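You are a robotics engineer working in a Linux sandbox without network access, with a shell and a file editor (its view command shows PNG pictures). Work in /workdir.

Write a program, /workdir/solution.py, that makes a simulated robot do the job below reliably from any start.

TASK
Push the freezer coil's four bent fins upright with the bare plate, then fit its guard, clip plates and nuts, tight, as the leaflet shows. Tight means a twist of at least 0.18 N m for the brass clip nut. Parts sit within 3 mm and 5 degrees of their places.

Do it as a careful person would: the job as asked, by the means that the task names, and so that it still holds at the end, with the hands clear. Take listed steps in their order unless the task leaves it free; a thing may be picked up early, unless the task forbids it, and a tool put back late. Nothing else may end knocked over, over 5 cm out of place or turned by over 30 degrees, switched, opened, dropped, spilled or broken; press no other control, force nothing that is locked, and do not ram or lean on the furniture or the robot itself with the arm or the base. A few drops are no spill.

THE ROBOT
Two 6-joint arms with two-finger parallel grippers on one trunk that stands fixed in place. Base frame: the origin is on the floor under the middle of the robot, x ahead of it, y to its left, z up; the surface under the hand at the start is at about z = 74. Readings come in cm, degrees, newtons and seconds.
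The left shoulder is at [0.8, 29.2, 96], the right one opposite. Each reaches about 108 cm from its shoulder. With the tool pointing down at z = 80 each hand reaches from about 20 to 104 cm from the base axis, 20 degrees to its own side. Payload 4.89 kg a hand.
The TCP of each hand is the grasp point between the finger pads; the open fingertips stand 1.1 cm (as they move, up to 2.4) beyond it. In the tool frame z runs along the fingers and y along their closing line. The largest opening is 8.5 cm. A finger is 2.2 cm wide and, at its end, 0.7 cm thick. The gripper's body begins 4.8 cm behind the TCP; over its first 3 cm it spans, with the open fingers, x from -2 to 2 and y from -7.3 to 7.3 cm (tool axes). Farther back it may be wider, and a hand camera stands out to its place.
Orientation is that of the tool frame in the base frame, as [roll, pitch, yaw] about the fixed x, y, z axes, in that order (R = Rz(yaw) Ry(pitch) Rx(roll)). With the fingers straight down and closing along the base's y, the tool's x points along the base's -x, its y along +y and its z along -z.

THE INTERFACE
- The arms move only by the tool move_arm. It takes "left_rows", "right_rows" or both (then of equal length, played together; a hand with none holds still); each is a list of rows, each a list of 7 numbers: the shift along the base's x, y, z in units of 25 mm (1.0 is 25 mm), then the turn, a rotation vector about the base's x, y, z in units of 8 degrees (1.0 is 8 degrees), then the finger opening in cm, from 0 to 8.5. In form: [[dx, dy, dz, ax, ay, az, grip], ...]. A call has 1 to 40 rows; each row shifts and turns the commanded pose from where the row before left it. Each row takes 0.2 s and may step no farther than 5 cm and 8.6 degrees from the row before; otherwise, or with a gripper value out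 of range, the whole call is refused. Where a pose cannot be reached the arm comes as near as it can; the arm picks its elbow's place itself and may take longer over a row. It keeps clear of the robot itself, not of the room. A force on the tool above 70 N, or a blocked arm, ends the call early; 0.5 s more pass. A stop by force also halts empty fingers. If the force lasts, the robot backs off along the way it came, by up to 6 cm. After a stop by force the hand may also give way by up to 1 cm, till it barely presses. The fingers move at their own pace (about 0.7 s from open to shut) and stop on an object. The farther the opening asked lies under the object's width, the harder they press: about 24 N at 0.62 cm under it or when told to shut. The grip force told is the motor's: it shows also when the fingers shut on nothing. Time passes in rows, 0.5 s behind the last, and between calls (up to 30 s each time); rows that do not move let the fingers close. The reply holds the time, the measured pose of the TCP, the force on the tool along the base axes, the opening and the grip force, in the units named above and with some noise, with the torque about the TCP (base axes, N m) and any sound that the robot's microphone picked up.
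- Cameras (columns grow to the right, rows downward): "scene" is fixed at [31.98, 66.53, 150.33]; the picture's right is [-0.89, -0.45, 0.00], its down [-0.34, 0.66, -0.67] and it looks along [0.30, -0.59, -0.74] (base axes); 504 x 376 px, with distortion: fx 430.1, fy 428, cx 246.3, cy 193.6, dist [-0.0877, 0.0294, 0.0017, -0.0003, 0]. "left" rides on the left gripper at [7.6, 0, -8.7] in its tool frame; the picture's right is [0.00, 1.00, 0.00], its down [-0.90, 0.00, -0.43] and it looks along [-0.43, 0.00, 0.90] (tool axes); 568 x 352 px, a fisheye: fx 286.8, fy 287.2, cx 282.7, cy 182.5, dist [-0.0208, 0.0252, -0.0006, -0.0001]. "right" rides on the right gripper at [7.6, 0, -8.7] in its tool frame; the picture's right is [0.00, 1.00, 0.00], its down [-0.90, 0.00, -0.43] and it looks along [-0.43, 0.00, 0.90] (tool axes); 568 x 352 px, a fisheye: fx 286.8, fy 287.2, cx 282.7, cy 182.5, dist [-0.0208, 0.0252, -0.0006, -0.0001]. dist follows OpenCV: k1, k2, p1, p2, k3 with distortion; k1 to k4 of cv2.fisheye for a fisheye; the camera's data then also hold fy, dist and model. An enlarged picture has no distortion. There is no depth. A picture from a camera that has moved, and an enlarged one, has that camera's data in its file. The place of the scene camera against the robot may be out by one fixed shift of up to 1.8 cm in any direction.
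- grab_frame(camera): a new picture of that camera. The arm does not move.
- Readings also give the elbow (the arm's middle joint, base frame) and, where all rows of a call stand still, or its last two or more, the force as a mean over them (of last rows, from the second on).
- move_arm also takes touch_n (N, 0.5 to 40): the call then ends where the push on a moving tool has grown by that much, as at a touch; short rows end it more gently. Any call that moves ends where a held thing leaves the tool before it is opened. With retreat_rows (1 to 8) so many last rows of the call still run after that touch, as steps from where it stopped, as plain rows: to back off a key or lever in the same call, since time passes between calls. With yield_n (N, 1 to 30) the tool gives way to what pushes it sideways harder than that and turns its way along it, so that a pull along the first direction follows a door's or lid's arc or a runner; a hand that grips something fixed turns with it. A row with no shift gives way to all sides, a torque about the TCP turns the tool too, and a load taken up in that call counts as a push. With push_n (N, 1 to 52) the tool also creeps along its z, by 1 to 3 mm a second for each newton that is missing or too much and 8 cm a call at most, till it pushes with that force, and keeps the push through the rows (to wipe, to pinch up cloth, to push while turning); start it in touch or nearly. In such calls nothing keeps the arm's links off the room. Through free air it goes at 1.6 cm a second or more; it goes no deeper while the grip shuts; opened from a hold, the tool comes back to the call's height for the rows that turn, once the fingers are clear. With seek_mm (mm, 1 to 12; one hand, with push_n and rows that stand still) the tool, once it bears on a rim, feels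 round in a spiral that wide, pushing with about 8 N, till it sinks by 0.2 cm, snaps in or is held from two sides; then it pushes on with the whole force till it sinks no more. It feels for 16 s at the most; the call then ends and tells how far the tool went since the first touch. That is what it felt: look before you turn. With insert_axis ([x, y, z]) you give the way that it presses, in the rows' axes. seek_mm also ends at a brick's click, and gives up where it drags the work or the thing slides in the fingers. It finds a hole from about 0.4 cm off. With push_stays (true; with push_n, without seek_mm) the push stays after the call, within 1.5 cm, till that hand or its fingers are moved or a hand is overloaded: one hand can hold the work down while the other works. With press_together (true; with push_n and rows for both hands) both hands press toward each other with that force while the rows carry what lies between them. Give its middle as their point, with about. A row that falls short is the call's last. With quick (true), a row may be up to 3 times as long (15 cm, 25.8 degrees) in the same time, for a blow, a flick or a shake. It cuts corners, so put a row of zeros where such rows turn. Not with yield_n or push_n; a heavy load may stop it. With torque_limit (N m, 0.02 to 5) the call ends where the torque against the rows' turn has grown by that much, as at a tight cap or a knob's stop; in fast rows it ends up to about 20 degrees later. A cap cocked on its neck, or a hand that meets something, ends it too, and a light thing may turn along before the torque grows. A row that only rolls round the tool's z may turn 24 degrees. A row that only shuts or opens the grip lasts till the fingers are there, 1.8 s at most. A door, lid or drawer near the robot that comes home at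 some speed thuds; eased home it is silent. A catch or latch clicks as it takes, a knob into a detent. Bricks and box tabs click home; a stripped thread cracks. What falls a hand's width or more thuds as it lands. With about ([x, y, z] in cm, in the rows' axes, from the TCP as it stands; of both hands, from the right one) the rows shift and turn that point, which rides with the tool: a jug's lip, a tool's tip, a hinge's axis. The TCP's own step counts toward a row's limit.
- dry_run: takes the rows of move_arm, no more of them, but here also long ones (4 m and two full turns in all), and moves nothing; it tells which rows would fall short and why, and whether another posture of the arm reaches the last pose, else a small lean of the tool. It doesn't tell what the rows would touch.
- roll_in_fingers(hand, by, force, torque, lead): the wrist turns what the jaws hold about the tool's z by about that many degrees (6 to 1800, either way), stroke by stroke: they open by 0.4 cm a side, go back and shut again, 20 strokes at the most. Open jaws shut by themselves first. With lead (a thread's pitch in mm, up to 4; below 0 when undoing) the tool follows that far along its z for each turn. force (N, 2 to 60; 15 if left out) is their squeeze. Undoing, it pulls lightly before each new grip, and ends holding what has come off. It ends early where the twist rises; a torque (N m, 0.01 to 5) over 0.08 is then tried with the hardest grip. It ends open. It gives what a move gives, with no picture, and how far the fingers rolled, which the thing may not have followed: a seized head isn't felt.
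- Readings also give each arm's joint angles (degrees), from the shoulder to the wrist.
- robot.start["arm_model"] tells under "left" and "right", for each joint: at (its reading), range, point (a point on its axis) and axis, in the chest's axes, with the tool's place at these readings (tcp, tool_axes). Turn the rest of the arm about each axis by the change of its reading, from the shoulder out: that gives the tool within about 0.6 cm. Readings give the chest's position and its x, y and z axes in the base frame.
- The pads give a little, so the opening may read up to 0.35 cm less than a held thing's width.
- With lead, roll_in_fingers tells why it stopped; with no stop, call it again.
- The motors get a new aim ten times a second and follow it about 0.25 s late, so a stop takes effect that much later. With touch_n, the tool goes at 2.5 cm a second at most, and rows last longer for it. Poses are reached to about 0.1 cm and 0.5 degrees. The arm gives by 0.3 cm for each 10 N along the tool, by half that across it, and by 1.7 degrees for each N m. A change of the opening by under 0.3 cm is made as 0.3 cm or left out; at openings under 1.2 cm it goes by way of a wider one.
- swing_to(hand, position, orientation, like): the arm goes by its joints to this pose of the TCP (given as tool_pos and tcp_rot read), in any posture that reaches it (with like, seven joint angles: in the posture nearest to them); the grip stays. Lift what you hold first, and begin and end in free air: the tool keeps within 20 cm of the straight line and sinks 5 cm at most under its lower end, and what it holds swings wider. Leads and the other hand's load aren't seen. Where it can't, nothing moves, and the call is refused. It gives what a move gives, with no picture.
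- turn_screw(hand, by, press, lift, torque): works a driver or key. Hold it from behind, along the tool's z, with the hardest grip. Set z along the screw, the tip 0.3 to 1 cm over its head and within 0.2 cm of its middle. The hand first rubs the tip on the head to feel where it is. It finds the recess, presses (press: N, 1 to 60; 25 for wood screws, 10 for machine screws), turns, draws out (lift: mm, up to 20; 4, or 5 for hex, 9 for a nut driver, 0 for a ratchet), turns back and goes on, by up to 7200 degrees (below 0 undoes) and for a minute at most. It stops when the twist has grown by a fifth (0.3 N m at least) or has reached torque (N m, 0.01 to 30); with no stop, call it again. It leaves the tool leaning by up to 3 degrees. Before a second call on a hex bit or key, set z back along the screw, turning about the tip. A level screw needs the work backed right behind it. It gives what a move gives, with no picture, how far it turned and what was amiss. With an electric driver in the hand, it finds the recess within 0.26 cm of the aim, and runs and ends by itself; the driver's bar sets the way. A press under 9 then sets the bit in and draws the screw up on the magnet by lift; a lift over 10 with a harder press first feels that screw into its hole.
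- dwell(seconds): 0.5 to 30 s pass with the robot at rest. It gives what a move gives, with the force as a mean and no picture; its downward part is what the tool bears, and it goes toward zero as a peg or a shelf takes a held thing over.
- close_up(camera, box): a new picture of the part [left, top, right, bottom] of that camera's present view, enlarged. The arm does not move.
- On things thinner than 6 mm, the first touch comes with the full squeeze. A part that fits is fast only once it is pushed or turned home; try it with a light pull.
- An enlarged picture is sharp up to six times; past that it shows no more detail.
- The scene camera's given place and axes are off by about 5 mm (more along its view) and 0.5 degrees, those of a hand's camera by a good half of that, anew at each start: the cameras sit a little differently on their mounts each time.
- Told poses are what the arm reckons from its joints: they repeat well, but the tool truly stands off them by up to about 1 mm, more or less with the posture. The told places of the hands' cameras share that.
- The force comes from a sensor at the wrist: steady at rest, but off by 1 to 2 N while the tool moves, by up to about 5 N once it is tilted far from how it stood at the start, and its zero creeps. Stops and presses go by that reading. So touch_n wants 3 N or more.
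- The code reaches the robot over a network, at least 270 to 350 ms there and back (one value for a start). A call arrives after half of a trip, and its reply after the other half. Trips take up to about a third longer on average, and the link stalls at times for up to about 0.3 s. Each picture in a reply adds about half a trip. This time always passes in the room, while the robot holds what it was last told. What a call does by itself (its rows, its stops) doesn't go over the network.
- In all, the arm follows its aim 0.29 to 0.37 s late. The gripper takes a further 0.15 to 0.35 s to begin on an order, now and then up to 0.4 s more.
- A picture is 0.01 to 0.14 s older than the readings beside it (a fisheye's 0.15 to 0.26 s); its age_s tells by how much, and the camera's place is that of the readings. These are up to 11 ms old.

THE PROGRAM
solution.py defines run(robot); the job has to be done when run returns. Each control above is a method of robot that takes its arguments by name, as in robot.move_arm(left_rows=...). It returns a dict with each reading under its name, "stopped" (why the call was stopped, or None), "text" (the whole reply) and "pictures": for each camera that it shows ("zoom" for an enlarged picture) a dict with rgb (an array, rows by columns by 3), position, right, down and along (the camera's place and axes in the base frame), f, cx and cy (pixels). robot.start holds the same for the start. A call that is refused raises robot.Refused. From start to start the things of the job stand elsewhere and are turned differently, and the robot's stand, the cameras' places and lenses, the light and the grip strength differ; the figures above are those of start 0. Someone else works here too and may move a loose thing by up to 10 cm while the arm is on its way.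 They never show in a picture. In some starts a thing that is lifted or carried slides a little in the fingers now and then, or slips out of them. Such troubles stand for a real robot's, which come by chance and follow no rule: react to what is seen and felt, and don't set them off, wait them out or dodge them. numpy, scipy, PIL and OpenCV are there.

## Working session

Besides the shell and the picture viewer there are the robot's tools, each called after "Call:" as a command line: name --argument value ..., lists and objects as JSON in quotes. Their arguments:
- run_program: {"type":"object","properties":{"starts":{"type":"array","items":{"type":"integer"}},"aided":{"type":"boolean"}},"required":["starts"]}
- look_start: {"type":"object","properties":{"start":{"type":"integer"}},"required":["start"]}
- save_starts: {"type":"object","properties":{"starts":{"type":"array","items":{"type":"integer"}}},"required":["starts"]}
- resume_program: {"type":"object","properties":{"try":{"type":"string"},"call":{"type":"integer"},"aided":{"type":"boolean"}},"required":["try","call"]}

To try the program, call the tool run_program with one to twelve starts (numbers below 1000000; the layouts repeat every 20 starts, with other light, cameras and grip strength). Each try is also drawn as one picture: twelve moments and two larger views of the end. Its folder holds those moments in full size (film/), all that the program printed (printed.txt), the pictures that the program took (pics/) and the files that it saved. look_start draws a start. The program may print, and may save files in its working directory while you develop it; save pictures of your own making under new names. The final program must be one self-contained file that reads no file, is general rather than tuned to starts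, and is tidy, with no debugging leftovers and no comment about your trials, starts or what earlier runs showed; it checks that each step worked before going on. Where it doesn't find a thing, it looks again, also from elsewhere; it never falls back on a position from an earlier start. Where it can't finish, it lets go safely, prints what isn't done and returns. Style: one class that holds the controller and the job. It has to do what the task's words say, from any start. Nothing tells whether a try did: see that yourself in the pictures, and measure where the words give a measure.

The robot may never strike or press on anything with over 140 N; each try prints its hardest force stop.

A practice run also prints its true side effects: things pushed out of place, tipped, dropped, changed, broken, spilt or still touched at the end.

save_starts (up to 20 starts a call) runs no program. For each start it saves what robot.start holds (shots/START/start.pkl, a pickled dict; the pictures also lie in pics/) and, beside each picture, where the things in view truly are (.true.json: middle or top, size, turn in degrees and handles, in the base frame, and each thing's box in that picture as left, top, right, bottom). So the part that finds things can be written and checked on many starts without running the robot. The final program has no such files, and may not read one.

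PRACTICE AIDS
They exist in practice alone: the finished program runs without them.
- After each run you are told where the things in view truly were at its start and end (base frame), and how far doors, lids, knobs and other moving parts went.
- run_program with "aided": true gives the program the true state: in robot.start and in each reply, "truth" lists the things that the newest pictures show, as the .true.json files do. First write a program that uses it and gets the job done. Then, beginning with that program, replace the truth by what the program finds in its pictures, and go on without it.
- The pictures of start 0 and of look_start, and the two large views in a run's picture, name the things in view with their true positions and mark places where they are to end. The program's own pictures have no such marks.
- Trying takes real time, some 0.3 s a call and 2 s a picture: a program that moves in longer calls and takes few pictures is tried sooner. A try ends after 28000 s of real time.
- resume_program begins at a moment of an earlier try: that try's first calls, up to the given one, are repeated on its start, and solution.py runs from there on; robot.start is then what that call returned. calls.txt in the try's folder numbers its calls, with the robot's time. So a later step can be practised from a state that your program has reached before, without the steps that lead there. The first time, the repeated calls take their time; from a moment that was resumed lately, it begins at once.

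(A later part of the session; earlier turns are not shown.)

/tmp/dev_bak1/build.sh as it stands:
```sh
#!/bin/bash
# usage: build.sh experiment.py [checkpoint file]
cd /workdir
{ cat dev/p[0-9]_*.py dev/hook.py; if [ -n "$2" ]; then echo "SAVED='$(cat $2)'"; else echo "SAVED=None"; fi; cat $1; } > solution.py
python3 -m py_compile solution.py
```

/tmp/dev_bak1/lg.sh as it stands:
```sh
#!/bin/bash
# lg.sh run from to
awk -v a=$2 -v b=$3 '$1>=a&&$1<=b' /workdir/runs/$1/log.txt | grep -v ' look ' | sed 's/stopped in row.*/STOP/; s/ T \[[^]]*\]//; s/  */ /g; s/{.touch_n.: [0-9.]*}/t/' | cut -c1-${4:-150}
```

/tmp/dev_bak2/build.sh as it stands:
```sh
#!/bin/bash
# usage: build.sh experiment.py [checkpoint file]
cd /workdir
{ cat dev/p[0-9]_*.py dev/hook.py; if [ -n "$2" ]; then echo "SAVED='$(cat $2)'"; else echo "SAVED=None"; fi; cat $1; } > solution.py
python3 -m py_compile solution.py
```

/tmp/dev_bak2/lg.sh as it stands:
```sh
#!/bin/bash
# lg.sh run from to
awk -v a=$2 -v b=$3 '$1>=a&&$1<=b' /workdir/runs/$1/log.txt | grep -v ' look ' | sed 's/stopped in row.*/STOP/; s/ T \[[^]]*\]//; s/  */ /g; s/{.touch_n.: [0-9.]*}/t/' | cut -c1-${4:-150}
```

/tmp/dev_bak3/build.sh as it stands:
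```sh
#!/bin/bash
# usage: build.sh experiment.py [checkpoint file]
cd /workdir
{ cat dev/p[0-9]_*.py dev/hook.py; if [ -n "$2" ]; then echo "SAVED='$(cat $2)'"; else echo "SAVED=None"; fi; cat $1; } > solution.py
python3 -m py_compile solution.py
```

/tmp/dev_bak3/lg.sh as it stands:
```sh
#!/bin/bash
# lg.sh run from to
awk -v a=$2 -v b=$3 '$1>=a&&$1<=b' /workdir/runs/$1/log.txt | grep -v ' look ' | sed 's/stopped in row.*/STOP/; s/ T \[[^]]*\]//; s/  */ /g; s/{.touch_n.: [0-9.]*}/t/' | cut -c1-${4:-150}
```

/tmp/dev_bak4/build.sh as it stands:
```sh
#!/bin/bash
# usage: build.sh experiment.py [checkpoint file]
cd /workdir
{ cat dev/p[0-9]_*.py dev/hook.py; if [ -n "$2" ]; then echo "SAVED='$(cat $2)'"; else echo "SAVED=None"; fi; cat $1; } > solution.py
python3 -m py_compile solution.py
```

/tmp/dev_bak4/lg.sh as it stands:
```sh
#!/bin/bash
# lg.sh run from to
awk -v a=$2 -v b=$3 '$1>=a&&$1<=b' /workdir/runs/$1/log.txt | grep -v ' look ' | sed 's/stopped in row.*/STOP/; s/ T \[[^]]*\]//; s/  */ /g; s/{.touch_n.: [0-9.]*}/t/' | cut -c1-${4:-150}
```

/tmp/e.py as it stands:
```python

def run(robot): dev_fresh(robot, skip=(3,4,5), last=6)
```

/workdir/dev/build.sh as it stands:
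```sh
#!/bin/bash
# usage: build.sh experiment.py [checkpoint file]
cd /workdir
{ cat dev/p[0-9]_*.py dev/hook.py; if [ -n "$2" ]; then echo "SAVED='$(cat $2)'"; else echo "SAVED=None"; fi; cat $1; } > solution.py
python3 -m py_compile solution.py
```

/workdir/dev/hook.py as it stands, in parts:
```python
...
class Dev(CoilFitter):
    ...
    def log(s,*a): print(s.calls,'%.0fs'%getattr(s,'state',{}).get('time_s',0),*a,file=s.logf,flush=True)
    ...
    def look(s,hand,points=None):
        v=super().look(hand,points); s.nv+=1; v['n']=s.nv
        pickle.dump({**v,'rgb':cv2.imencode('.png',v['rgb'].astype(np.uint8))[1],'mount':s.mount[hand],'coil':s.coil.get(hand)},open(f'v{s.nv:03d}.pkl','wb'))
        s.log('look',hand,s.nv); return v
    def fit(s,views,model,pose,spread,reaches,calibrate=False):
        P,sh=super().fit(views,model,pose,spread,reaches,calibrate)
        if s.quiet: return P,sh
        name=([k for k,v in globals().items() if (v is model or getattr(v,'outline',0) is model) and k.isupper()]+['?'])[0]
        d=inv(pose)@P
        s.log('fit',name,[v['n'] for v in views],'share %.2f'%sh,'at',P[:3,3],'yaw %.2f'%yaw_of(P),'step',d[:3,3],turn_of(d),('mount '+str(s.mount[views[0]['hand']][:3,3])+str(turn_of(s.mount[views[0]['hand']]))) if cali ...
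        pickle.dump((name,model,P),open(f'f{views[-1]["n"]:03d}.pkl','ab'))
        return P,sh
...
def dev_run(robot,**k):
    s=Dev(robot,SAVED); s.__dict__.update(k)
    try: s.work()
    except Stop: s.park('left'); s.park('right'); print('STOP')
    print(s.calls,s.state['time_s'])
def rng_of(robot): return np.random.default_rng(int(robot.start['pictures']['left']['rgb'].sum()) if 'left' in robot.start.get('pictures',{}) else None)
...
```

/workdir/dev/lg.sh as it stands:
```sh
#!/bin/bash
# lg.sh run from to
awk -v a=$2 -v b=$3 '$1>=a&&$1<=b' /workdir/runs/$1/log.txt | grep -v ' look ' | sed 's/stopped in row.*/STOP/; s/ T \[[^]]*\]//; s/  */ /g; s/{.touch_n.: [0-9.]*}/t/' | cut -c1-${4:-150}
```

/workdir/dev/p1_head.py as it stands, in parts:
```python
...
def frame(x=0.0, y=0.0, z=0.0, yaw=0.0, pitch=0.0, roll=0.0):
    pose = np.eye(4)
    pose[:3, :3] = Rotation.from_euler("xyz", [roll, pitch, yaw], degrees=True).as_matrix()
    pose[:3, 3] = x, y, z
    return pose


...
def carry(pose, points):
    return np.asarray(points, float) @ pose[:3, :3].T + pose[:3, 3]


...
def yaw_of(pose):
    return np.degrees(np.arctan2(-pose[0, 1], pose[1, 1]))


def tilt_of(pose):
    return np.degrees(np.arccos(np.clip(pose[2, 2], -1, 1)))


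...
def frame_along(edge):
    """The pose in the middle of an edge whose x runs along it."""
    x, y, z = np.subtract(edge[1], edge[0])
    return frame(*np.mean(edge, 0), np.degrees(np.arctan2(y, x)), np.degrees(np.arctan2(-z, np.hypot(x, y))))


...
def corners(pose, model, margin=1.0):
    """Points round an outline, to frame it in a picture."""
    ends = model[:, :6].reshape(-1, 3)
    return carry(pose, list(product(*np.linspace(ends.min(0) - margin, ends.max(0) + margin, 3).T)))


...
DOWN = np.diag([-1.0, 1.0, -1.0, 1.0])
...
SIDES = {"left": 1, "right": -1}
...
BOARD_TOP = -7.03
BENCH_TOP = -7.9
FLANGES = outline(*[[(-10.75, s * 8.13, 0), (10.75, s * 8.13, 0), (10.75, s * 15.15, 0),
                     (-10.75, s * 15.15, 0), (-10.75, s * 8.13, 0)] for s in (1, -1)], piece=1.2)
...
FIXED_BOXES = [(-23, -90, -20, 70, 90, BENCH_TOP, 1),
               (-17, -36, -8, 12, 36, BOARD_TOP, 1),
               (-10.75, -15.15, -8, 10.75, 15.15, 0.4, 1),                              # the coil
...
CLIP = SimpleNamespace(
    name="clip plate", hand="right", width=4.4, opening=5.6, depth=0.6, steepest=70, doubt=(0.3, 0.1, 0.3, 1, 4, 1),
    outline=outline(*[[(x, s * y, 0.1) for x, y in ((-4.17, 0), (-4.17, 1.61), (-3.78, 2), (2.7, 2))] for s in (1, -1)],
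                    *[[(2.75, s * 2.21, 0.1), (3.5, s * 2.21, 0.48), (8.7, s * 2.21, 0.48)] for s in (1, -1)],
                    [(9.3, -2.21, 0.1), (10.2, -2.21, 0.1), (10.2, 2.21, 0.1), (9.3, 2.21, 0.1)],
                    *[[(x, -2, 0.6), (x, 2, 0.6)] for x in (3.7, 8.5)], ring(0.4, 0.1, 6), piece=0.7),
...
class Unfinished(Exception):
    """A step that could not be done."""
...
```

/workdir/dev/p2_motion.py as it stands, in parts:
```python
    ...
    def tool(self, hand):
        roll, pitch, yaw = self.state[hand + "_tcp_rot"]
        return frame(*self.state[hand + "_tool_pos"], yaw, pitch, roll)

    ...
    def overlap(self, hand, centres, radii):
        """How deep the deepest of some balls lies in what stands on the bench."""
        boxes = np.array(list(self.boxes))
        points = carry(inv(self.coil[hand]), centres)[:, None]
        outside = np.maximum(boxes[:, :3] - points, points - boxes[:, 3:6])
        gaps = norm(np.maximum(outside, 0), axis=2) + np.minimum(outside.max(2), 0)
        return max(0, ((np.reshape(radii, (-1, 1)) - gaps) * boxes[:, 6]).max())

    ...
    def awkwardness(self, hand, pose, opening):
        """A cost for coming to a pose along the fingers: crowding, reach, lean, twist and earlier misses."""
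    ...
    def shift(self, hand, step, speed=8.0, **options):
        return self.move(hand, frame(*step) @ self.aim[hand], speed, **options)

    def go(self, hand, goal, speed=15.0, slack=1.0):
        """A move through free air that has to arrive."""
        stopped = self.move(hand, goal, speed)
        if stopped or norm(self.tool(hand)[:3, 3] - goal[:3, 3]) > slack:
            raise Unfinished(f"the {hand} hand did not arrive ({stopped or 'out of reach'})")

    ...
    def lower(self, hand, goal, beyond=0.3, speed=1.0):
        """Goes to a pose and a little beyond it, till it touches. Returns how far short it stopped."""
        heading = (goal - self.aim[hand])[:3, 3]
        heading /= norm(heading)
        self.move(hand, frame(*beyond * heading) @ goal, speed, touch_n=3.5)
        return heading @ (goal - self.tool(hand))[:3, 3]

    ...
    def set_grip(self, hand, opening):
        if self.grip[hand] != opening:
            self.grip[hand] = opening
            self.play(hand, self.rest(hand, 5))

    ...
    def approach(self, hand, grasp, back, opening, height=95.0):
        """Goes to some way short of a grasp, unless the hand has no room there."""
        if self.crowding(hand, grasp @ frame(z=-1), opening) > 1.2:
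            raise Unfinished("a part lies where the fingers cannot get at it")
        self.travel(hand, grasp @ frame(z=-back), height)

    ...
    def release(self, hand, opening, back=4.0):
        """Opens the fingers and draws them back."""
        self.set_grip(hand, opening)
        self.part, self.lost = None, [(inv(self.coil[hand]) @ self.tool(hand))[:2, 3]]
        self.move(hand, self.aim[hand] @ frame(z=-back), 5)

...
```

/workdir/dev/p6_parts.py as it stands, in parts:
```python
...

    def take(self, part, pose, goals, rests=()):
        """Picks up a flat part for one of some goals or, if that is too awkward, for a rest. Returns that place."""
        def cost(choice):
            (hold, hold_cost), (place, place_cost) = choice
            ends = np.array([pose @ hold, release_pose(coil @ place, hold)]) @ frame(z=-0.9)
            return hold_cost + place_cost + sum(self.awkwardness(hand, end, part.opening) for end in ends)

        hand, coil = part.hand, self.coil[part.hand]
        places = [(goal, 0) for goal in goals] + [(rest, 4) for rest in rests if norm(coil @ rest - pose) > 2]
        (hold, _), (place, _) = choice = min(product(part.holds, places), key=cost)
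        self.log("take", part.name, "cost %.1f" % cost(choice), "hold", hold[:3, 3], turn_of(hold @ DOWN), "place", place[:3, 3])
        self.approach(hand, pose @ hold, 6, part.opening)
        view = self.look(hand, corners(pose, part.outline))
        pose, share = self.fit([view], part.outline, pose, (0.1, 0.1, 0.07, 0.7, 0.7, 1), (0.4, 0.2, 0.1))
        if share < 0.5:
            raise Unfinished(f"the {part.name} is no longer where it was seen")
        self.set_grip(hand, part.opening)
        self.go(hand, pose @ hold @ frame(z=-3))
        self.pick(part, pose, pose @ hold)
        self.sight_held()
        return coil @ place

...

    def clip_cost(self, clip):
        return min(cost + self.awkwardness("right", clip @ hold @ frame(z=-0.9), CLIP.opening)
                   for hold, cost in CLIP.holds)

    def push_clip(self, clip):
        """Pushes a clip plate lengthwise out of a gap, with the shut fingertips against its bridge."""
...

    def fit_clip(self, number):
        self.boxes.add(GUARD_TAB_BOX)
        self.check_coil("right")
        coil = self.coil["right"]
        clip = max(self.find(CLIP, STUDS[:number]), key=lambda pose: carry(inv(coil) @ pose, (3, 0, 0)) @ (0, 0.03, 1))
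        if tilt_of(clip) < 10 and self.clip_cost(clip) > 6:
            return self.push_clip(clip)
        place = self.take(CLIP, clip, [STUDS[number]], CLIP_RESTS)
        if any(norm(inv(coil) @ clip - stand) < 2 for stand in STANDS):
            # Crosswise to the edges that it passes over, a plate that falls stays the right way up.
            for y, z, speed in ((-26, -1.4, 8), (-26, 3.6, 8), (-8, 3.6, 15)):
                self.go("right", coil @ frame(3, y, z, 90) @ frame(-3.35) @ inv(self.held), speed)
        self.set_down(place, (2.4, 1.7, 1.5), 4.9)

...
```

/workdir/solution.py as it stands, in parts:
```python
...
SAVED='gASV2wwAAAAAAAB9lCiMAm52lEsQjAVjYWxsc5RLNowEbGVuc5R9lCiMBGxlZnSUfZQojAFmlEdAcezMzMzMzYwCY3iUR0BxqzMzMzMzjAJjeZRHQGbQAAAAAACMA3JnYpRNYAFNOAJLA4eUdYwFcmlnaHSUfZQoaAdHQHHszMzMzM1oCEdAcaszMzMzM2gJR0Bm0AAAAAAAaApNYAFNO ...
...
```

Call:
resume_program --try "030_start209" --call 390

```text
start 209: the program ran to its end; ended at 1122 s after 70 calls; force stops 0; side effects: none; picture: runs/032_start209/film.png
truly, at the start (base frame, cm): wire guard middle [61.0, 30.6, 76.2], turned 88.0 degrees; padded clip plate middle [63.1, -24.6, 78.0], turned -6.0 degrees; padded clip plate middle [62.1, -33.6, 78.0], turned -6.0 degrees; brass clip nut middle [45.5, -3.8, 75.7], turned 101.0 degrees; brass clip nut middle [48.6, 1.4, 75.7], turned 7.0 degrees; standing bare plate middle [47.8, -31.7, 82.1], turned 84.0 degrees; fourth bent freezer fin middle [65.4, -8.6, 80.7], turned to 22.0 degrees (shut 0.0, open 33.0); third bent freezer fin middle [59.0, -4.3, 80.7], turned to 22.0 degrees (shut 0.0, open 33.0); freezer coil middle [62.4, -2.9, 78.9], turned -96.0 degrees; second bent freezer fin middle [66.8, -2.1, 80.7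], turned to 22.0 degrees (shut 0.0, open 33.0); first bent freezer fin middle [58.5, 2.2, 80.7], turned to 22.0 degrees (shut 0.0, open 33.0); green kit board middle [60.0, -2.7, 76.2], turned -96.0 degrees; short return bend middle [81.1, 49.0, 76.7], turned -96.0 degrees; freezer coil leaflet middle [90.4, 2.4, 87.3], turned -106.0 degrees; short return bend middle [86.6, 48.5, 76.7], turned -96.0 degrees
truly, at the end (base frame, cm): wire guard middle [62.5, -2.9, 83.2], turned -96.0 degrees; padded clip plate middle [66.6, -29.7, 75.2], turned -12.0 degrees; padded clip plate middle [60.7, 9.8, 82.2], turned -6.0 degrees; brass clip nut middle [45.6, -3.8, 75.7], turned 101.0 degrees; brass clip nut middle [48.6, 1.4, 75.7], turned 7.0 degrees; fourth bent freezer fin middle [65.4, -8.3, 80.7], turned to 0.1 degrees (shut 0.0, open 33.0); standing bare plate middle [47.9, -31.7, 82.1], turned 84.0 degrees; second bent freezer fin middle [66.8, -2.4, 80.7], turned to -0.8 degrees (shut 0.0, open 33.0); third bent freezer fin middle [59.0, -4.6, 80.7], turned to -0.0 degrees (shut 0.0, open 33.0); green kit board middle [60.0, -2.7, 76.2], turned -96.0 degrees; freezer coil middle [62.5, -3.0, 78.9], turned -96.0 degrees; first bent freezer fin middle [58.6, 2.5, 80.7], turned to -1.2 degrees (shut 0.0, open 33.0); folded work shirt middle [58.4, -59.7, 74.9], turned -98.0 degrees; folded work shirt middle [56.6, -60.1, 76.9], turned -95.0 degrees; freezer coil leaflet middle [90.4, 2.4, 87.3], turned -106.0 degrees; blue work shirt middle [101.2, -48.5, 77.5], its own corners (two of the hem, then the upper outer ends) [[105.7, -35.0, 74.2], [102.2, -57.0, 74.1], [107.5, -50.0, 74.2], [101.3, -39.7, 77.9]], the middle of its top edge [106.4, -45.6, 76.6], 15% lying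 open
truly, parts that move: fourth bent freezer fin turns from 0 (shut) to 33 (open) degrees: 22 at the start, 0.1 to 22 on the way, 0.1 at the end; third bent freezer fin turns from 0 (shut) to 33 (open) degrees: 22 at the start, -0 to 22 on the way, -0 at the end; second bent freezer fin turns from 0 (shut) to 33 (open) degrees: 22 at the start, -0.8 to 22 on the way, -0.8 at the end; first bent freezer fin turns from 0 (shut) to 33 (open) degrees: 22 at the start, -1.2 to 22 on the way, -1.2 at the end
clip [  0.96 -24.76  -6.87] 0.82
x fwd -0.16 [(0, 0), (-1, 0), (-1, 2), (-2, 3), (-2, 5), (-4, 6), (-4, 6), (-5, 6), (-5, 7), (-6, 7)]
clip [  2.23 -24.79  -6.88] 0.82
x back -0.18 [(0, 0), (0, 0), (1, 0), (2, 1), (2, 3), (2, 3), (3, 4), (2, 5), (4, 4), (4, 6)]
clip [  0.9  -24.72  -6.88] 0.71
y fwd -0.16 [(0, 0), (0, 0), (0, 0), (-2, 3), (-2, 3), (-3, 3), (-2, 3), (-3, 4), (-2, 4), (-3, 5)]
clip [  1.9  -24.76  -6.89] 0.94
end fwd -0.24 [(0, 0), (0, 0), (0, 1), (0, 0), (0, 0), (0, 0), (0, 0), (0, 0), (0, 0), (0, 0)]
clip [ -0.71 -24.45  -6.89] 0.25
```

```bash
cd /workdir; python3 - <<'E'
def rep(p,a,b):
    s=open(p).read(); assert s.count(a)==1,(p,a); open(p,'w').write(s.replace(a,b))
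p='dev/p6_parts.py'; s=open(p).read()
a=s.index("    def clip_cost"); b=s.index("    def fit_clip(")
open(p,'w').write(s[:a]+s[b:])
rep(p,'''        if tilt_of(clip) < 10 and self.clip_cost(clip) > 6:
            return self.push_clip(clip)
''','')
rep(p,'''    def take(self, part, pose, goals, rests=()):
''','''    def grasp_cost(self, part, pose):
        return min(cost + self.awkwardness(part.hand, pose @ hold @ frame(z=-0.9), part.opening)
                   for hold, cost in part.holds)

    def push_out(self, part, pose):
        """Pushes a flat part lengthwise out of a gap, with the shut fingertips against its end."""
        def start(length, turn):
            return axis @ frame(-np.sign(length) * reach, 0, 2.5, turn) @ DOWN

        def cost(choice):
            way = [frame(*share * choice[0] * axis[:3, 0]) for share in np.linspace(0, 1, 5)]
            blocked = max(10 * self.overlap(hand, carry(frame(z=0.9) @ shift, points), 0)
                          + self.awkwardness(hand, frame(z=0.9) @ shift @ start(*choice), 0) for shift in way)
            return blocked + abs(choice[0]) / 3 + self.grasp_cost(part, way[-1] @ pose)

        hand, points = part.hand, corners(pose, part.outline, 0)
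        axis = frame(*points.mean(0)[:2], points[:, 2].min(), yaw_of(frame_along(carry(pose, part.edges[0]))))
        reach = carry(inv(axis), points)[:, 0].max() + 1.5
        length, turn = min(product(range(-21, 22, 2), (0, 90, -90, 180)), key=cost)
        self.log("PUSH", length, turn, cost((length, turn)))
        self.set_grip(hand, 0.0)
        self.approach(hand, start(length, turn), 4, 0)
        if self.lower(hand, start(length, turn), 0.5) < 0.4:
            self.shift(hand, (length + 1.5 * np.sign(length)) * axis[:3, 0], 1.2, touch_n=6)
        self.release(hand, 0.0, 6)

    def take(self, part, pose, goals, rests=()):
''')
rep(p,'''        hand, coil = part.hand, self.coil[part.hand]
        places =''','''        hand, coil = part.hand, self.coil[part.hand]
        if np.ptp(corners(pose, part.outline, 0)[:, 2]) < 1.8 and self.grasp_cost(part, pose) > 6:
            self.push_out(part, pose)
            raise Unfinished(f"the {part.name} had to be pushed out of a gap")
        places =''')
E
dev/build.sh /tmp/e.py
```

```text
(no output)
```

Call:
resume_program --try "027_start209" --call 320

```text
start 209: the program ran to its end; ended at 1077 s after 110 calls; force stops 0; side effects: none; picture: runs/033_start209/film.png
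truly, at the start (base frame, cm): wire guard middle [61.0, 30.6, 76.2], turned 88.0 degrees; padded clip plate middle [63.1, -24.6, 78.0], turned -6.0 degrees; padded clip plate middle [62.1, -33.6, 78.0], turned -6.0 degrees; brass clip nut middle [45.5, -3.8, 75.7], turned 101.0 degrees; brass clip nut middle [48.6, 1.4, 75.7], turned 7.0 degrees; standing bare plate middle [47.8, -31.7, 82.1], turned 84.0 degrees; fourth bent freezer fin middle [65.4, -8.6, 80.7], turned to 22.0 degrees (shut 0.0, open 33.0); third bent freezer fin middle [59.0, -4.3, 80.7], turned to 22.0 degrees (shut 0.0, open 33.0); freezer coil middle [62.4, -2.9, 78.9], turned -96.0 degrees; second bent freezer fin middle [66.8, -2.1, 80.7], turned to 22.0 degrees (shut 0.0, open 33.0); first bent freezer fin middle [58.5, 2.2, 80.7], turned to 22.0 degrees (shut 0.0, open 33.0); green kit board middle [60.0, -2.7, 76.2], turned -96.0 degrees; short return bend middle [81.1, 49.0, 76.7], turned -96.0 degrees; freezer coil leaflet middle [90.4, 2.4, 87.3], turned -106.0 degrees; short return bend middle [86.6, 48.5, 76.7], turned -96.0 degrees
truly, at the end (base frame, cm): wire guard middle [62.5, -2.9, 83.2], turned -96.0 degrees; padded clip plate middle [58.0, -15.0, 82.2], turned -6.0 degrees; padded clip plate middle [60.7, 9.8, 82.2], turned -6.0 degrees; brass clip nut middle [45.6, -3.8, 75.7], turned 101.0 degrees; brass clip nut middle [48.6, 1.4, 75.7], turned 7.0 degrees; standing bare plate middle [47.8, -31.7, 82.1], turned 84.0 degrees; folded work shirt middle [56.6, -60.1, 76.9], turned -95.0 degrees; folded work shirt middle [58.4, -59.7, 74.9], turned -98.0 degrees
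truly, parts that move: fourth bent freezer fin turns from 0 (shut) to 33 (open) degrees: 22 at the start, 0.1 to 22 on the way, 0.1 at the end; third bent freezer fin turns from 0 (shut) to 33 (open) degrees: 22 at the start, -0 to 22 on the way, -0 at the end; second bent freezer fin turns from 0 (shut) to 33 (open) degrees: 22 at the start, -0.8 to 22 on the way, -0.8 at the end; first bent freezer fin turns from 0 (shut) to 33 (open) degrees: 22 at the start, -1.2 to 22 on the way, -1.2 at the end
Mishap: the clip plate had to be pushed out of a gap.
STOP
110 1076.5
```

```bash
cd /workdir; grep "PUSH\|MISHAP\|s take\|CHECK\|s locate" runs/033_start209/log.txt | cut -c1-110; dev/lg.sh 033_start209 68 72 150
```

```text
31 886s CHECKPOINT 1
53 932s CHECKPOINT 2
64 959s locate clip plate [(0.82, [4.0, -24.9, -6.6], 0), (0.78, [4.0, -24.9, -6.6], 1), (0.36, [5.1, -20.1, 8
64 959s PUSH 3 0 5.978083899411586
70 988s MISHAP the clip plate had to be pushed out of a gap
85 1021s locate clip plate [(0.8, [7.1, -25.1, -6.6], 4), (0.79, [7.1, -25.1, -6.6], 4), (0.33, [8.7, -15.9, -
85 1021s take clip plate cost 3.6 hold [8.44 0.   2.46] [  0. -15.   0.] place [ -6.15 -12.41   0.  ]
108 1069s CHECKPOINT 6
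68 976s . move r t [ 55.11 -26.77 77.23] [-179.9 0.2 171.3] F [0.7, -0.2, 0.6] op 0.0 30.2 STOP
69 981s . move r t [ 58.27 -27.28 77.23] [-179.9 0.3 171.3] F [0.1, 0.0, -0.3] op 0.0 30.3 STOP
70 985s . move r [ 58.28 -27.28 83.22] [-179.9 0.3 171.3] F [0.0, -0.3, -0.7] op 0.0 30.2 
70 988s MISHAP the clip plate had to be pushed out of a gap
71 988s . move r [ 58.31 -27.29 90.2 ] [-179.9 0.3 171.3] F [-0.2, -0.3, -1.1] op 0.0 30.9 
72 990s . move r [ 58.27 -27.29 94.18] [-179.9 0.3 171.3] F [0.2, -0.4, 0.0] op 0.0 30.9 
```

```bash
cd /workdir; cat > /tmp/e2.py <<'E'

def run(robot):
    s=Dev(robot,SAVED); s.aim={h:s.tool(h) for h in SIDES}; s.grip['right']=0.0
    c=s.coil['right']; clip=s.tool('right')@inv(frame(1.6,0,2.6,90)@DOWN); clip=frame(*clip[:2,3],74.9,yaw_of(clip))
    def see(m):
        nonlocal clip
        clip=clip@frame(m)
        s.shift('right',(0,0,12)); s.go('right',clip@frame(9,0,16)@DOWN)
        v=s.look('right',corners(clip,CLIP.outline,5))
        clip,sh=max((s.fit([v],CLIP.outline,clip@frame(x,y,0,a),(.5,.5,.01,.01,.01,3),(.5,.25,.1)) for x in np.arange(-4,4.1,.5) for y in (-.6,0,.6) for a in (-5,0,5)),key=lambda r:r[1])
        print('clip',(inv(c)@clip)[:3,3],round(yaw_of(inv(c)@clip)),round(sh,2))
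    see(0)
    for d,up,L in ((1,0.04,1.8),):
        P=clip@frame(3-8.7*d,0,2.5)@DOWN
        s.go('right',frame(z=14)@P); s.go('right',frame(z=1.5)@P,5); sh=s.lower('right',P,0.5)
        z=s.tool('right')[2,3]; s.shift('right',(0,0,up),1); a=s.tool('right')
        r=s.shift('right',L*d*clip[:3,0],1.2,touch_n=6); m=norm((s.tool('right')-a)[:2,3])
        print(d,up,round(a[2,3]-z,2),round(m,2),bool(r))
        for k in range(6):
            a=s.tool('right'); r=s.shift('right',(-1)**(k+1)*4*d*clip[:3,0],1.2,touch_n=6); print('  free',round(norm((s.tool('right')-a)[:2,3]),2),round(s.tool('right')[2,3]-z,2),bool(r))
        a=s.tool('right'); r=s.shift('right',3.5*d*clip[:3,0],1.2,touch_n=6); m2=norm((s.tool('right')-a)[:2,3]); print(round(m2,2),bool(r))
        s.shift('right',(0,0,12)); s.look('right')
E
dev/build.sh /tmp/e2.py runs/030_start209/ck_2.txt
```

```text
(no output)
```

Call:
resume_program --try "030_start209" --call 390

```text
start 209: the program ran to its end; ended at 1041 s after 17 calls; force stops 1, the hardest at 70 N; side effects: none; picture: runs/034_start209/film.png
truly, at the start (base frame, cm): wire guard middle [61.0, 30.6, 76.2], turned 88.0 degrees; padded clip plate middle [63.1, -24.6, 78.0], turned -6.0 degrees; padded clip plate middle [62.1, -33.6, 78.0], turned -6.0 degrees; brass clip nut middle [45.5, -3.8, 75.7], turned 101.0 degrees; brass clip nut middle [48.6, 1.4, 75.7], turned 7.0 degrees; standing bare plate middle [47.8, -31.7, 82.1], turned 84.0 degrees; fourth bent freezer fin middle [65.4, -8.6, 80.7], turned to 22.0 degrees (shut 0.0, open 33.0); third bent freezer fin middle [59.0, -4.3, 80.7], turned to 22.0 degrees (shut 0.0, open 33.0); freezer coil middle [62.4, -2.9, 78.9], turned -96.0 degrees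; second bent freezer fin middle [66.8, -2.1, 80.7], turned to 22.0 degrees (shut 0.0, open 33.0); first bent freezer fin middle [58.5, 2.2, 80.7], turned to 22.0 degrees (shut 0.0, open 33.0); green kit board middle [60.0, -2.7, 76.2], turned -96.0 degrees; short return bend middle [81.1, 49.0, 76.7], turned -96.0 degrees; freezer coil leaflet middle [90.4, 2.4, 87.3], turned -106.0 degrees; short return bend middle [86.6, 48.5, 76.7], turned -96.0 degrees
truly, at the end (base frame, cm): wire guard middle [62.6, -2.9, 83.2], turned -96.0 degrees; padded clip plate middle [65.5, -28.3, 75.2], turned -8.0 degrees; padded clip plate middle [60.8, 9.8, 82.2], turned -6.0 degrees; brass clip nut middle [45.8, -3.9, 75.7], turned 101.0 degrees; brass clip nut middle [48.8, 1.3, 75.7], turned 7.0 degrees; standing bare plate middle [47.8, -31.8, 82.1], turned 84.0 degrees; fourth bent freezer fin middle [65.7, -8.3, 80.7], turned to 0.1 degrees (shut 0.0, open 33.0); third bent freezer fin middle [59.2, -4.6, 80.7], turned to -0.0 degrees (shut 0.0, open 33.0); green kit board middle [60.0, -2.7, 76.2], turned -96.0 degrees; freezer coil middle [62.6, -2.9, 78.9], turned -96.0 degrees; second bent freezer fin middle [67.0, -2.4, 80.7], turned to -0.8 degrees (shut 0.0, open 33.0); first bent freezer fin middle [58.7, 2.5, 80.7], turned to -1.2 degrees (shut 0.0, open 33.0); folded work shirt middle [56.6, -60.1, 76.9], turned -95.0 degrees; folded work shirt middle [58.4, -59.7, 74.9], turned -98.0 degrees; freezer coil leaflet middle [90.4, 2.4, 87.3], turned -106.0 degrees
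truly, parts that move: fourth bent freezer fin turns from 0 (shut) to 33 (open) degrees: 22 at the start, 0.1 to 22 on the way, 0.1 at the end; third bent freezer fin turns from 0 (shut) to 33 (open) degrees: 22 at the start, -0 to 22 on the way, -0 at the end; second bent freezer fin turns from 0 (shut) to 33 (open) degrees: 22 at the start, -0.8 to 22 on the way, -0.8 at the end; first bent freezer fin turns from 0 (shut) to 33 (open) degrees: 22 at the start, -1.2 to 22 on the way, -1.2 at the end
clip [  1.03 -24.74  -6.87] -3 0.82
1 0.04 0.0 1.77 False
  free 3.95 0.05 False
  free 3.9 0.04 False
  free 3.88 0.03 False
  free 3.95 0.0 False
  free 3.99 0.08 False
  free 3.95 0.02 False
0.58 True
```

```bash
cd /workdir; python3 - <<'E'
def rep(p,a,b):
    s=open(p).read(); assert s.count(a)==1,(p,a); open(p,'w').write(s.replace(a,b))
p='dev/p6_parts.py'
rep(p,'''        """Pushes a flat part lengthwise out of a gap, with the shut fingertips against its end."""
''','''        """Pushes a flat part by its end out of a gap, if possible not over the board's edges, where it may catch."""
''')
rep(p,'''            return axis @ frame(-np.sign(length) * reach, 0, 2.5, turn) @ DOWN
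''','''            return axis @ frame(-np.sign(length) * reach, pitch=np.sign(length) * 6) @ frame(z=2.6, yaw=turn) @ DOWN
''')
rep(p,'''            return blocked + abs(choice[0]) / 3 + self.grasp_cost(part, way[-1] @ pose)
''','''            ends = carry(inv(self.coil[hand]) @ way[-1], points)[:, 0]
            overhangs = ends.min() < BOARD_EDGES[0] or ends.max() > BOARD_EDGES[1]
            return blocked + 8 * overhangs + abs(choice[0]) / 6 + self.grasp_cost(part, way[-1] @ pose)
''')
rep(p,'''            self.shift(hand, (length + 1.5''','''            self.shift(hand, (0, 0, 0.03), 1)
            self.shift(hand, (length + 1.5''')
rep(p,"(length + 1.5 * np.sign(length))","(length + np.sign(length))")
rep('dev/p1_head.py',"BENCH_TOP = -7.9\n","BOARD_EDGES = -17, 12\nBENCH_TOP = -7.9\n")
rep('dev/p1_head.py',"(-17, -36, -8, 12, 36, BOARD_TOP, 1)","(BOARD_EDGES[0], -36, -8, BOARD_EDGES[1], 36, BOARD_TOP, 1)")
E
dev/build.sh /tmp/e.py
```

```text
(no output)
```

Call:
resume_program --try "027_start209" --call 320

```text
start 209: the program ran to its end; ended at 1552 s after 260 calls; force stops 0; side effects: none; picture: runs/035_start209/film.png
truly, at the start (base frame, cm): wire guard middle [61.0, 30.6, 76.2], turned 88.0 degrees; padded clip plate middle [63.1, -24.6, 78.0], turned -6.0 degrees; padded clip plate middle [62.1, -33.6, 78.0], turned -6.0 degrees; brass clip nut middle [45.5, -3.8, 75.7], turned 101.0 degrees; brass clip nut middle [48.6, 1.4, 75.7], turned 7.0 degrees; standing bare plate middle [47.8, -31.7, 82.1], turned 84.0 degrees; fourth bent freezer fin middle [65.4, -8.6, 80.7], turned to 22.0 degrees (shut 0.0, open 33.0); third bent freezer fin middle [59.0, -4.3, 80.7], turned to 22.0 degrees (shut 0.0, open 33.0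); freezer coil middle [62.4, -2.9, 78.9], turned -96.0 degrees; second bent freezer fin middle [66.8, -2.1, 80.7], turned to 22.0 degrees (shut 0.0, open 33.0); first bent freezer fin middle [58.5, 2.2, 80.7], turned to 22.0 degrees (shut 0.0, open 33.0); green kit board middle [60.0, -2.7, 76.2], turned -96.0 degrees; short return bend middle [81.1, 49.0, 76.7], turned -96.0 degrees; freezer coil leaflet middle [90.4, 2.4, 87.3], turned -106.0 degrees; short return bend middle [86.6, 48.5, 76.7], turned -96.0 degrees
truly, at the end (base frame, cm): wire guard middle [62.4, -2.9, 83.2], turned -96.0 degrees; padded clip plate middle [63.6, -28.2, 75.2], turned -9.0 degrees; padded clip plate middle [60.7, 9.8, 82.2], turned -7.0 degrees; brass clip nut middle [45.5, -3.8, 75.7], turned 101.0 degrees; brass clip nut middle [48.6, 1.4, 75.7], turned 7.0 degrees; standing bare plate middle [47.7, -31.6, 82.1], turned 84.0 degrees; folded work shirt middle [56.6, -60.1, 76.9], turned -95.0 degrees; folded work shirt middle [58.4, -59.7, 74.9], turned -98.0 degrees
truly, parts that move: fourth bent freezer fin turns from 0 (shut) to 33 (open) degrees: 22 at the start, 0.1 to 22 on the way, 0.1 at the end; third bent freezer fin turns from 0 (shut) to 33 (open) degrees: 22 at the start, -0 to 22 on the way, -0 at the end; second bent freezer fin turns from 0 (shut) to 33 (open) degrees: 22 at the start, -0.8 to 22 on the way, -0.8 at the end; first bent freezer fin turns from 0 (shut) to 33 (open) degrees: 22 at the start, -1.2 to 22 on the way, -1.2 at the end
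Mishap: the clip plate had to be pushed out of a gap.
Mishap: the clip plate had to be pushed out of a gap.
Mishap: the clip plate had to be pushed out of a gap.
Mishap: the clip plate had to be pushed out of a gap.
Mishap: the clip plate had to be pushed out of a gap.
Mishap: the clip plate had to be pushed out of a gap.
Mishap: the clip plate had to be pushed out of a gap.
Mishap: the clip plate had to be pushed out of a gap.
Mishap: the clip plate had to be pushed out of a gap.
Not done: fitting the right clip plate; tightening the left nut; tightening the right nut.
260 1551.9
```

```bash
cd /workdir; grep "PUSH\|MISHAP\|s take\|CHECK\|s locate" runs/035_start209/log.txt | cut -c1-110; dev/lg.sh 035_start209 68 72 150
```

```text
32 888s CHECKPOINT 1
54 933s CHECKPOINT 2
65 961s locate clip plate [(0.79, [4.1, -24.9, -6.6], 0), (0.78, [4.1, -24.9, -6.6], 1), (0.34, [4.9, -34.0, -
65 961s PUSH -11 90 4.8131758336288835
72 991s MISHAP the clip plate had to be pushed out of a gap
86 1024s locate clip plate [(0.82, [4.1, -24.9, -6.6], 0), (0.71, [4.1, -24.9, -6.6], 3), (0.31, [5.0, -34.1, 
86 1024s PUSH -11 90 4.975113568774002
92 1051s MISHAP the clip plate had to be pushed out of a gap
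106 1085s locate clip plate [(0.82, [4.0, -24.9, -6.6], 1), (0.58, [4.2, -24.9, -6.2], 11), (0.37, [3.7, -24.9
106 1085s PUSH -11 90 4.868086443922996
112 1112s MISHAP the clip plate had to be pushed out of a gap
127 1147s locate clip plate [(0.82, [4.0, -24.9, -6.6], 1), (0.68, [4.0, -24.9, -6.5], 4), (0.58, [4.2, -24.9,
127 1147s PUSH -11 90 5.239887127427366
133 1174s MISHAP the clip plate had to be pushed out of a gap
147 1208s locate clip plate [(0.82, [4.1, -24.9, -6.6], 0), (0.6, [4.2, -24.9, -6.1], 11), (0.59, [4.2, -24.9,
147 1208s PUSH -11 90 5.176232897578914
153 1235s MISHAP the clip plate had to be pushed out of a gap
168 1270s locate clip plate [(0.82, [4.1, -24.9, -6.6], 0), (0.7, [4.1, -24.9, -6.5], 4), (0.67, [4.1, -24.9, 
168 1270s PUSH -11 90 5.160787913413841
174 1297s MISHAP the clip plate had to be pushed out of a gap
188 1331s locate clip plate [(0.82, [4.1, -24.9, -6.7], 0), (0.34, [5.1, -34.1, -6.3], 24), (0.31, [5.4, -18.1
188 1331s PUSH -11 90 5.2244074177732776
194 1358s MISHAP the clip plate had to be pushed out of a gap
208 1392s locate clip plate [(0.82, [4.1, -24.9, -6.6], 1), (0.81, [4.0, -24.9, -6.6], 1), (0.59, [4.1, -24.9,
208 1392s PUSH -11 90 5.026910481121941
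214 1419s MISHAP the clip plate had to be pushed out of a gap
229 1454s locate clip plate [(0.82, [4.1, -24.9, -6.6], 1), (0.34, [3.8, -24.6, -5.3], 20), (0.31, [6.1, -11.2
229 1454s PUSH -11 90 5.209443094085411
235 1482s MISHAP the clip plate had to be pushed out of a gap
68 976s . move r [ 71.72 -29.45 81.37] [-174.1 -0.1 -98.7] F [-0.1, -0.9, 0.6] op 0.0 30.8 
69 979s . move r t [ 72.18 -29.36 76.98] [-174.1 -0.1 -98.7] F [-0.2, -0.6, 0.5] op 0.0 30.0 
70 985s . move r [ 72.18 -29.37 76.98] [-174.1 -0.1 -98.7] F [-0.4, -0.7, 0.7] op 0.0 30.5 
71 986s . move r t [ 72.02 -29.39 77.08] [-173.8 -0.1 -98.7] F [0.0, -0.7, 0.7] op 0.0 30.4 STOP
72 988s . move r [ 71.42 -29.27 82.94] [-173.8 -0.1 -98.7] F [-0.2, -0.5, 0.1] op 0.0 30.6 
72 991s MISHAP the clip plate had to be pushed out of a gap
```

```bash
cd /workdir; python3 - <<'E'
p='dev/p6_parts.py'; s=open(p).read()
a=s.index("    def push_out"); b=s.index("    def take(")
open(p,'w').write(s[:a]+'''    def push_out(self, part, pose):
        """Pushes a flat part by its end out of a gap, if possible not over the board's edges, where it may catch."""
        def start(axis, turn):
            return axis @ frame(-reach, pitch=6) @ frame(-0.7 if turn % 180 else -1.1, 0, 2.5, turn) @ DOWN

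        def off_board(points):
            along = carry(inv(self.coil[hand]), points)[..., 0]
            return along.min() < BOARD_EDGES[0] + 0.2 or along.max() > BOARD_EDGES[1] - 0.2

        def cost(choice):
            axis, turn, length = choice
            way = [frame(*share * length * axis[:3, 0]) for share in np.linspace(0, 1, 5)]
            blocked = max(10 * self.overlap(hand, carry(frame(z=0.9) @ shift, points), 0)
                          + self.awkwardness(hand, frame(z=0.9) @ shift @ start(axis, turn), 0) for shift in way)
            edges = 8 * off_board(carry(way[-1], points)) + 12 * off_board(carry(axis, (-reach, 0, 0)))
            return blocked + edges + length / 6 + self.grasp_cost(part, way[-1] @ pose)

        hand, points = part.hand, corners(pose, part.outline, 0)
        axis = frame(*points.mean(0)[:2], points[:, 2].min(), yaw_of(frame_along(carry(pose, part.edges[0]))))
        reach = carry(inv(axis), points)[:, 0].max() + 0.25
        axis, turn, length = min(product((axis, axis @ frame(yaw=180)), (0, 90, -90, 180), range(1, 22, 2)), key=cost)
        self.log("PUSH", axis[:3, 0], length, turn, cost((axis, turn, length)))
        self.set_grip(hand, 0.0)
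        self.approach(hand, start(axis, turn), 4, 0)
        if self.lower(hand, start(axis, turn), 0.5) < 0.4 and self.state["stopped"]:
            self.shift(hand, (0, 0, 0.03), 1)
            self.shift(hand, (length + 1) * axis[:3, 0], 1.2, touch_n=6)
        self.release(hand, 0.0, 6)

'''+s[b:])
E
dev/build.sh /tmp/e.py
```

```text
(no output)
```

Call:
resume_program --try "027_start209" --call 320

```text
start 209: the program ran to its end; ended at 1146 s after 131 calls; force stops 0; side effects: none; picture: runs/036_start209/film.png
truly, at the start (base frame, cm): wire guard middle [61.0, 30.6, 76.2], turned 88.0 degrees; padded clip plate middle [63.1, -24.6, 78.0], turned -6.0 degrees; padded clip plate middle [62.1, -33.6, 78.0], turned -6.0 degrees; brass clip nut middle [45.5, -3.8, 75.7], turned 101.0 degrees; brass clip nut middle [48.6, 1.4, 75.7], turned 7.0 degrees; standing bare plate middle [47.8, -31.7, 82.1], turned 84.0 degrees; fourth bent freezer fin middle [65.4, -8.6, 80.7], turned to 22.0 degrees (shut 0.0, open 33.0); third bent freezer fin middle [59.0, -4.3, 80.7], turned to 22.0 degrees (shut 0.0, open 33.0); freezer coil middle [62.4, -2.9, 78.9], turned -96.0 degrees; second bent freezer fin middle [66.8, -2.1, 80.7], turned to 22.0 degrees (shut 0.0, open 33.0); first bent freezer fin middle [58.5, 2.2, 80.7], turned to 22.0 degrees (shut 0.0, open 33.0); green kit board middle [60.0, -2.7, 76.2], turned -96.0 degrees; short return bend middle [81.1, 49.0, 76.7], turned -96.0 degrees; freezer coil leaflet middle [90.4, 2.4, 87.3], turned -106.0 degrees; short return bend middle [86.6, 48.5, 76.7], turned -96.0 degrees
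truly, at the end (base frame, cm): wire guard middle [62.5, -2.9, 83.2], turned -96.0 degrees; padded clip plate middle [58.1, -14.9, 82.2], turned -6.0 degrees; padded clip plate middle [60.7, 9.8, 82.2], turned -6.0 degrees; brass clip nut middle [45.5, -3.8, 75.7], turned 101.0 degrees; brass clip nut middle [48.6, 1.4, 75.7], turned 7.0 degrees; standing bare plate middle [47.8, -31.7, 82.1], turned 84.0 degrees; folded work shirt middle [56.6, -60.1, 76.9], turned -95.0 degrees; folded work shirt middle [58.4, -59.7, 74.9], turned -98.0 degrees
truly, parts that move: fourth bent freezer fin turns from 0 (shut) to 33 (open) degrees: 22 at the start, 0.1 to 22 on the way, 0.1 at the end; third bent freezer fin turns from 0 (shut) to 33 (open) degrees: 22 at the start, -0 to 22 on the way, -0 at the end; second bent freezer fin turns from 0 (shut) to 33 (open) degrees: 22 at the start, -0.8 to 22 on the way, -0.8 at the end; first bent freezer fin turns from 0 (shut) to 33 (open) degrees: 22 at the start, -1.2 to 22 on the way, -1.2 at the end
Mishap: the clip plate had to be pushed out of a gap.
Mishap: the clip plate had to be pushed out of a gap.
STOP
131 1145.9
```

```bash
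cd /workdir; grep "PUSH\|s take\|CHECK\|s locate" runs/036_start209/log.txt | cut -c1-70 | head -14; dev/lg.sh 036_start209 68 72 120
```

```text
31 886s CHECKPOINT 1
53 932s CHECKPOINT 2
63 958s locate clip plate [(0.82, [4.0, -24.9, -6.6], 0), (0.8, [4.0, 
63 958s PUSH [-0.99  0.15  0.  ] 11 -90 4.602673479353234
85 1025s locate clip plate [(0.82, [3.1, -24.8, -6.6], 0), (0.61, [3.2
85 1025s PUSH [-0.99  0.15  0.  ] 11 180 6.386360477322519
106 1092s locate clip plate [(0.91, [-8.7, -24.6, -6.5], 1), (0.32, [3
106 1092s take clip plate cost 1.3 hold [5.2  0.   2.25] [0. 0. 0.] pl
129 1138s CHECKPOINT 6
68 982s . move r [ 71.61 -29.36 77.23] [-174. 0. -98.7] F [0.2, -0.6, 0.3] op 0.0 30.5 
69 984s . move r t [ 69.03 -28.88 77.32] [-173.9 0. -98.7] F [-0.8, -1.4, 2.1] op 0.0 30.9 STOP
70 987s . move r [ 68.47 -28.8 83.23] [-173.8 0.1 -98.7] F [0.4, -0.9, -0.1] op 0.0 30.1 
70 990s MISHAP the clip plate had to be pushed out of a gap
71 990s . move r [ 68.16 -28.71 90.2 ] [-173.8 0.1 -98.7] F [0.2, -0.5, -0.1] op 0.0 30.9 
72 992s . move r [ 68.18 -28.7 94.07] [-173.8 0.1 -98.7] F [0.0, -1.1, -0.1] op 0.0 30.4 
```

```bash
cd /workdir; sed -i 's|return blocked + edges + length / 6 + self.grasp_cost|return blocked + edges + length / 6 + turn % 180 / 20 + self.grasp_cost|' dev/p6_parts.py
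grep -h -B2 "left the tool" runs/02[2-6]*/log.txt | grep " move " | sed 's/ F .* op / op /; s/stopped in row/row/; s/(right hand).*//; s/  */ /g' | head -20
cat > /tmp/e.py <<'E'

def run(robot):
    rng=rng_of(robot); u=lambda a,b,n:[round(float(x),1) for x in rng.uniform(a,b,n)]
    drops={'guard':u(3,30,1),'clip plate':u(3,22,1)+[999]+u(3,12,1),'nut':u(3,22,1)+[999]*int(rng.integers(1,3))+u(3,14,1)}
    print(drops); dev_run(robot, skip=(3,), drops=drops, bent=[])
E
dev/build.sh /tmp/e.py
```

```text
73 226s . move r [ 32.35 -23.08 76.98] [-179.7 0.2 -8.9] op 5.59 0.1 
74 227s . move r [ 32.35 -23.03 77.12] [-179.9 0.1 -8.9] op 4.49 29.2 
75 230s . move r [ 32.25 -23.07 79.45] [-179.7 0.2 -8.9] op 3.47 0.1 row 6 
363 844s . move r {'touch_n': 3.5} [ 65.84 -19.91 79.33] [ 179.9 0.3 -169.8] op 5.6 0.1 
364 847s . move r [ 65.84 -19.92 79.34] [ 179.9 0.3 -169.8] op 4.4 28.3 
365 850s . move r [ 65.81 -19.92 81.72] [ 179.9 0.4 -169.8] op 3.32 0.0 row 6 
428 989s . move r [ 66.81 -26.21 82.01] [-179.3 0.3 -120.5] op 3.76 0.0 row 8 
```

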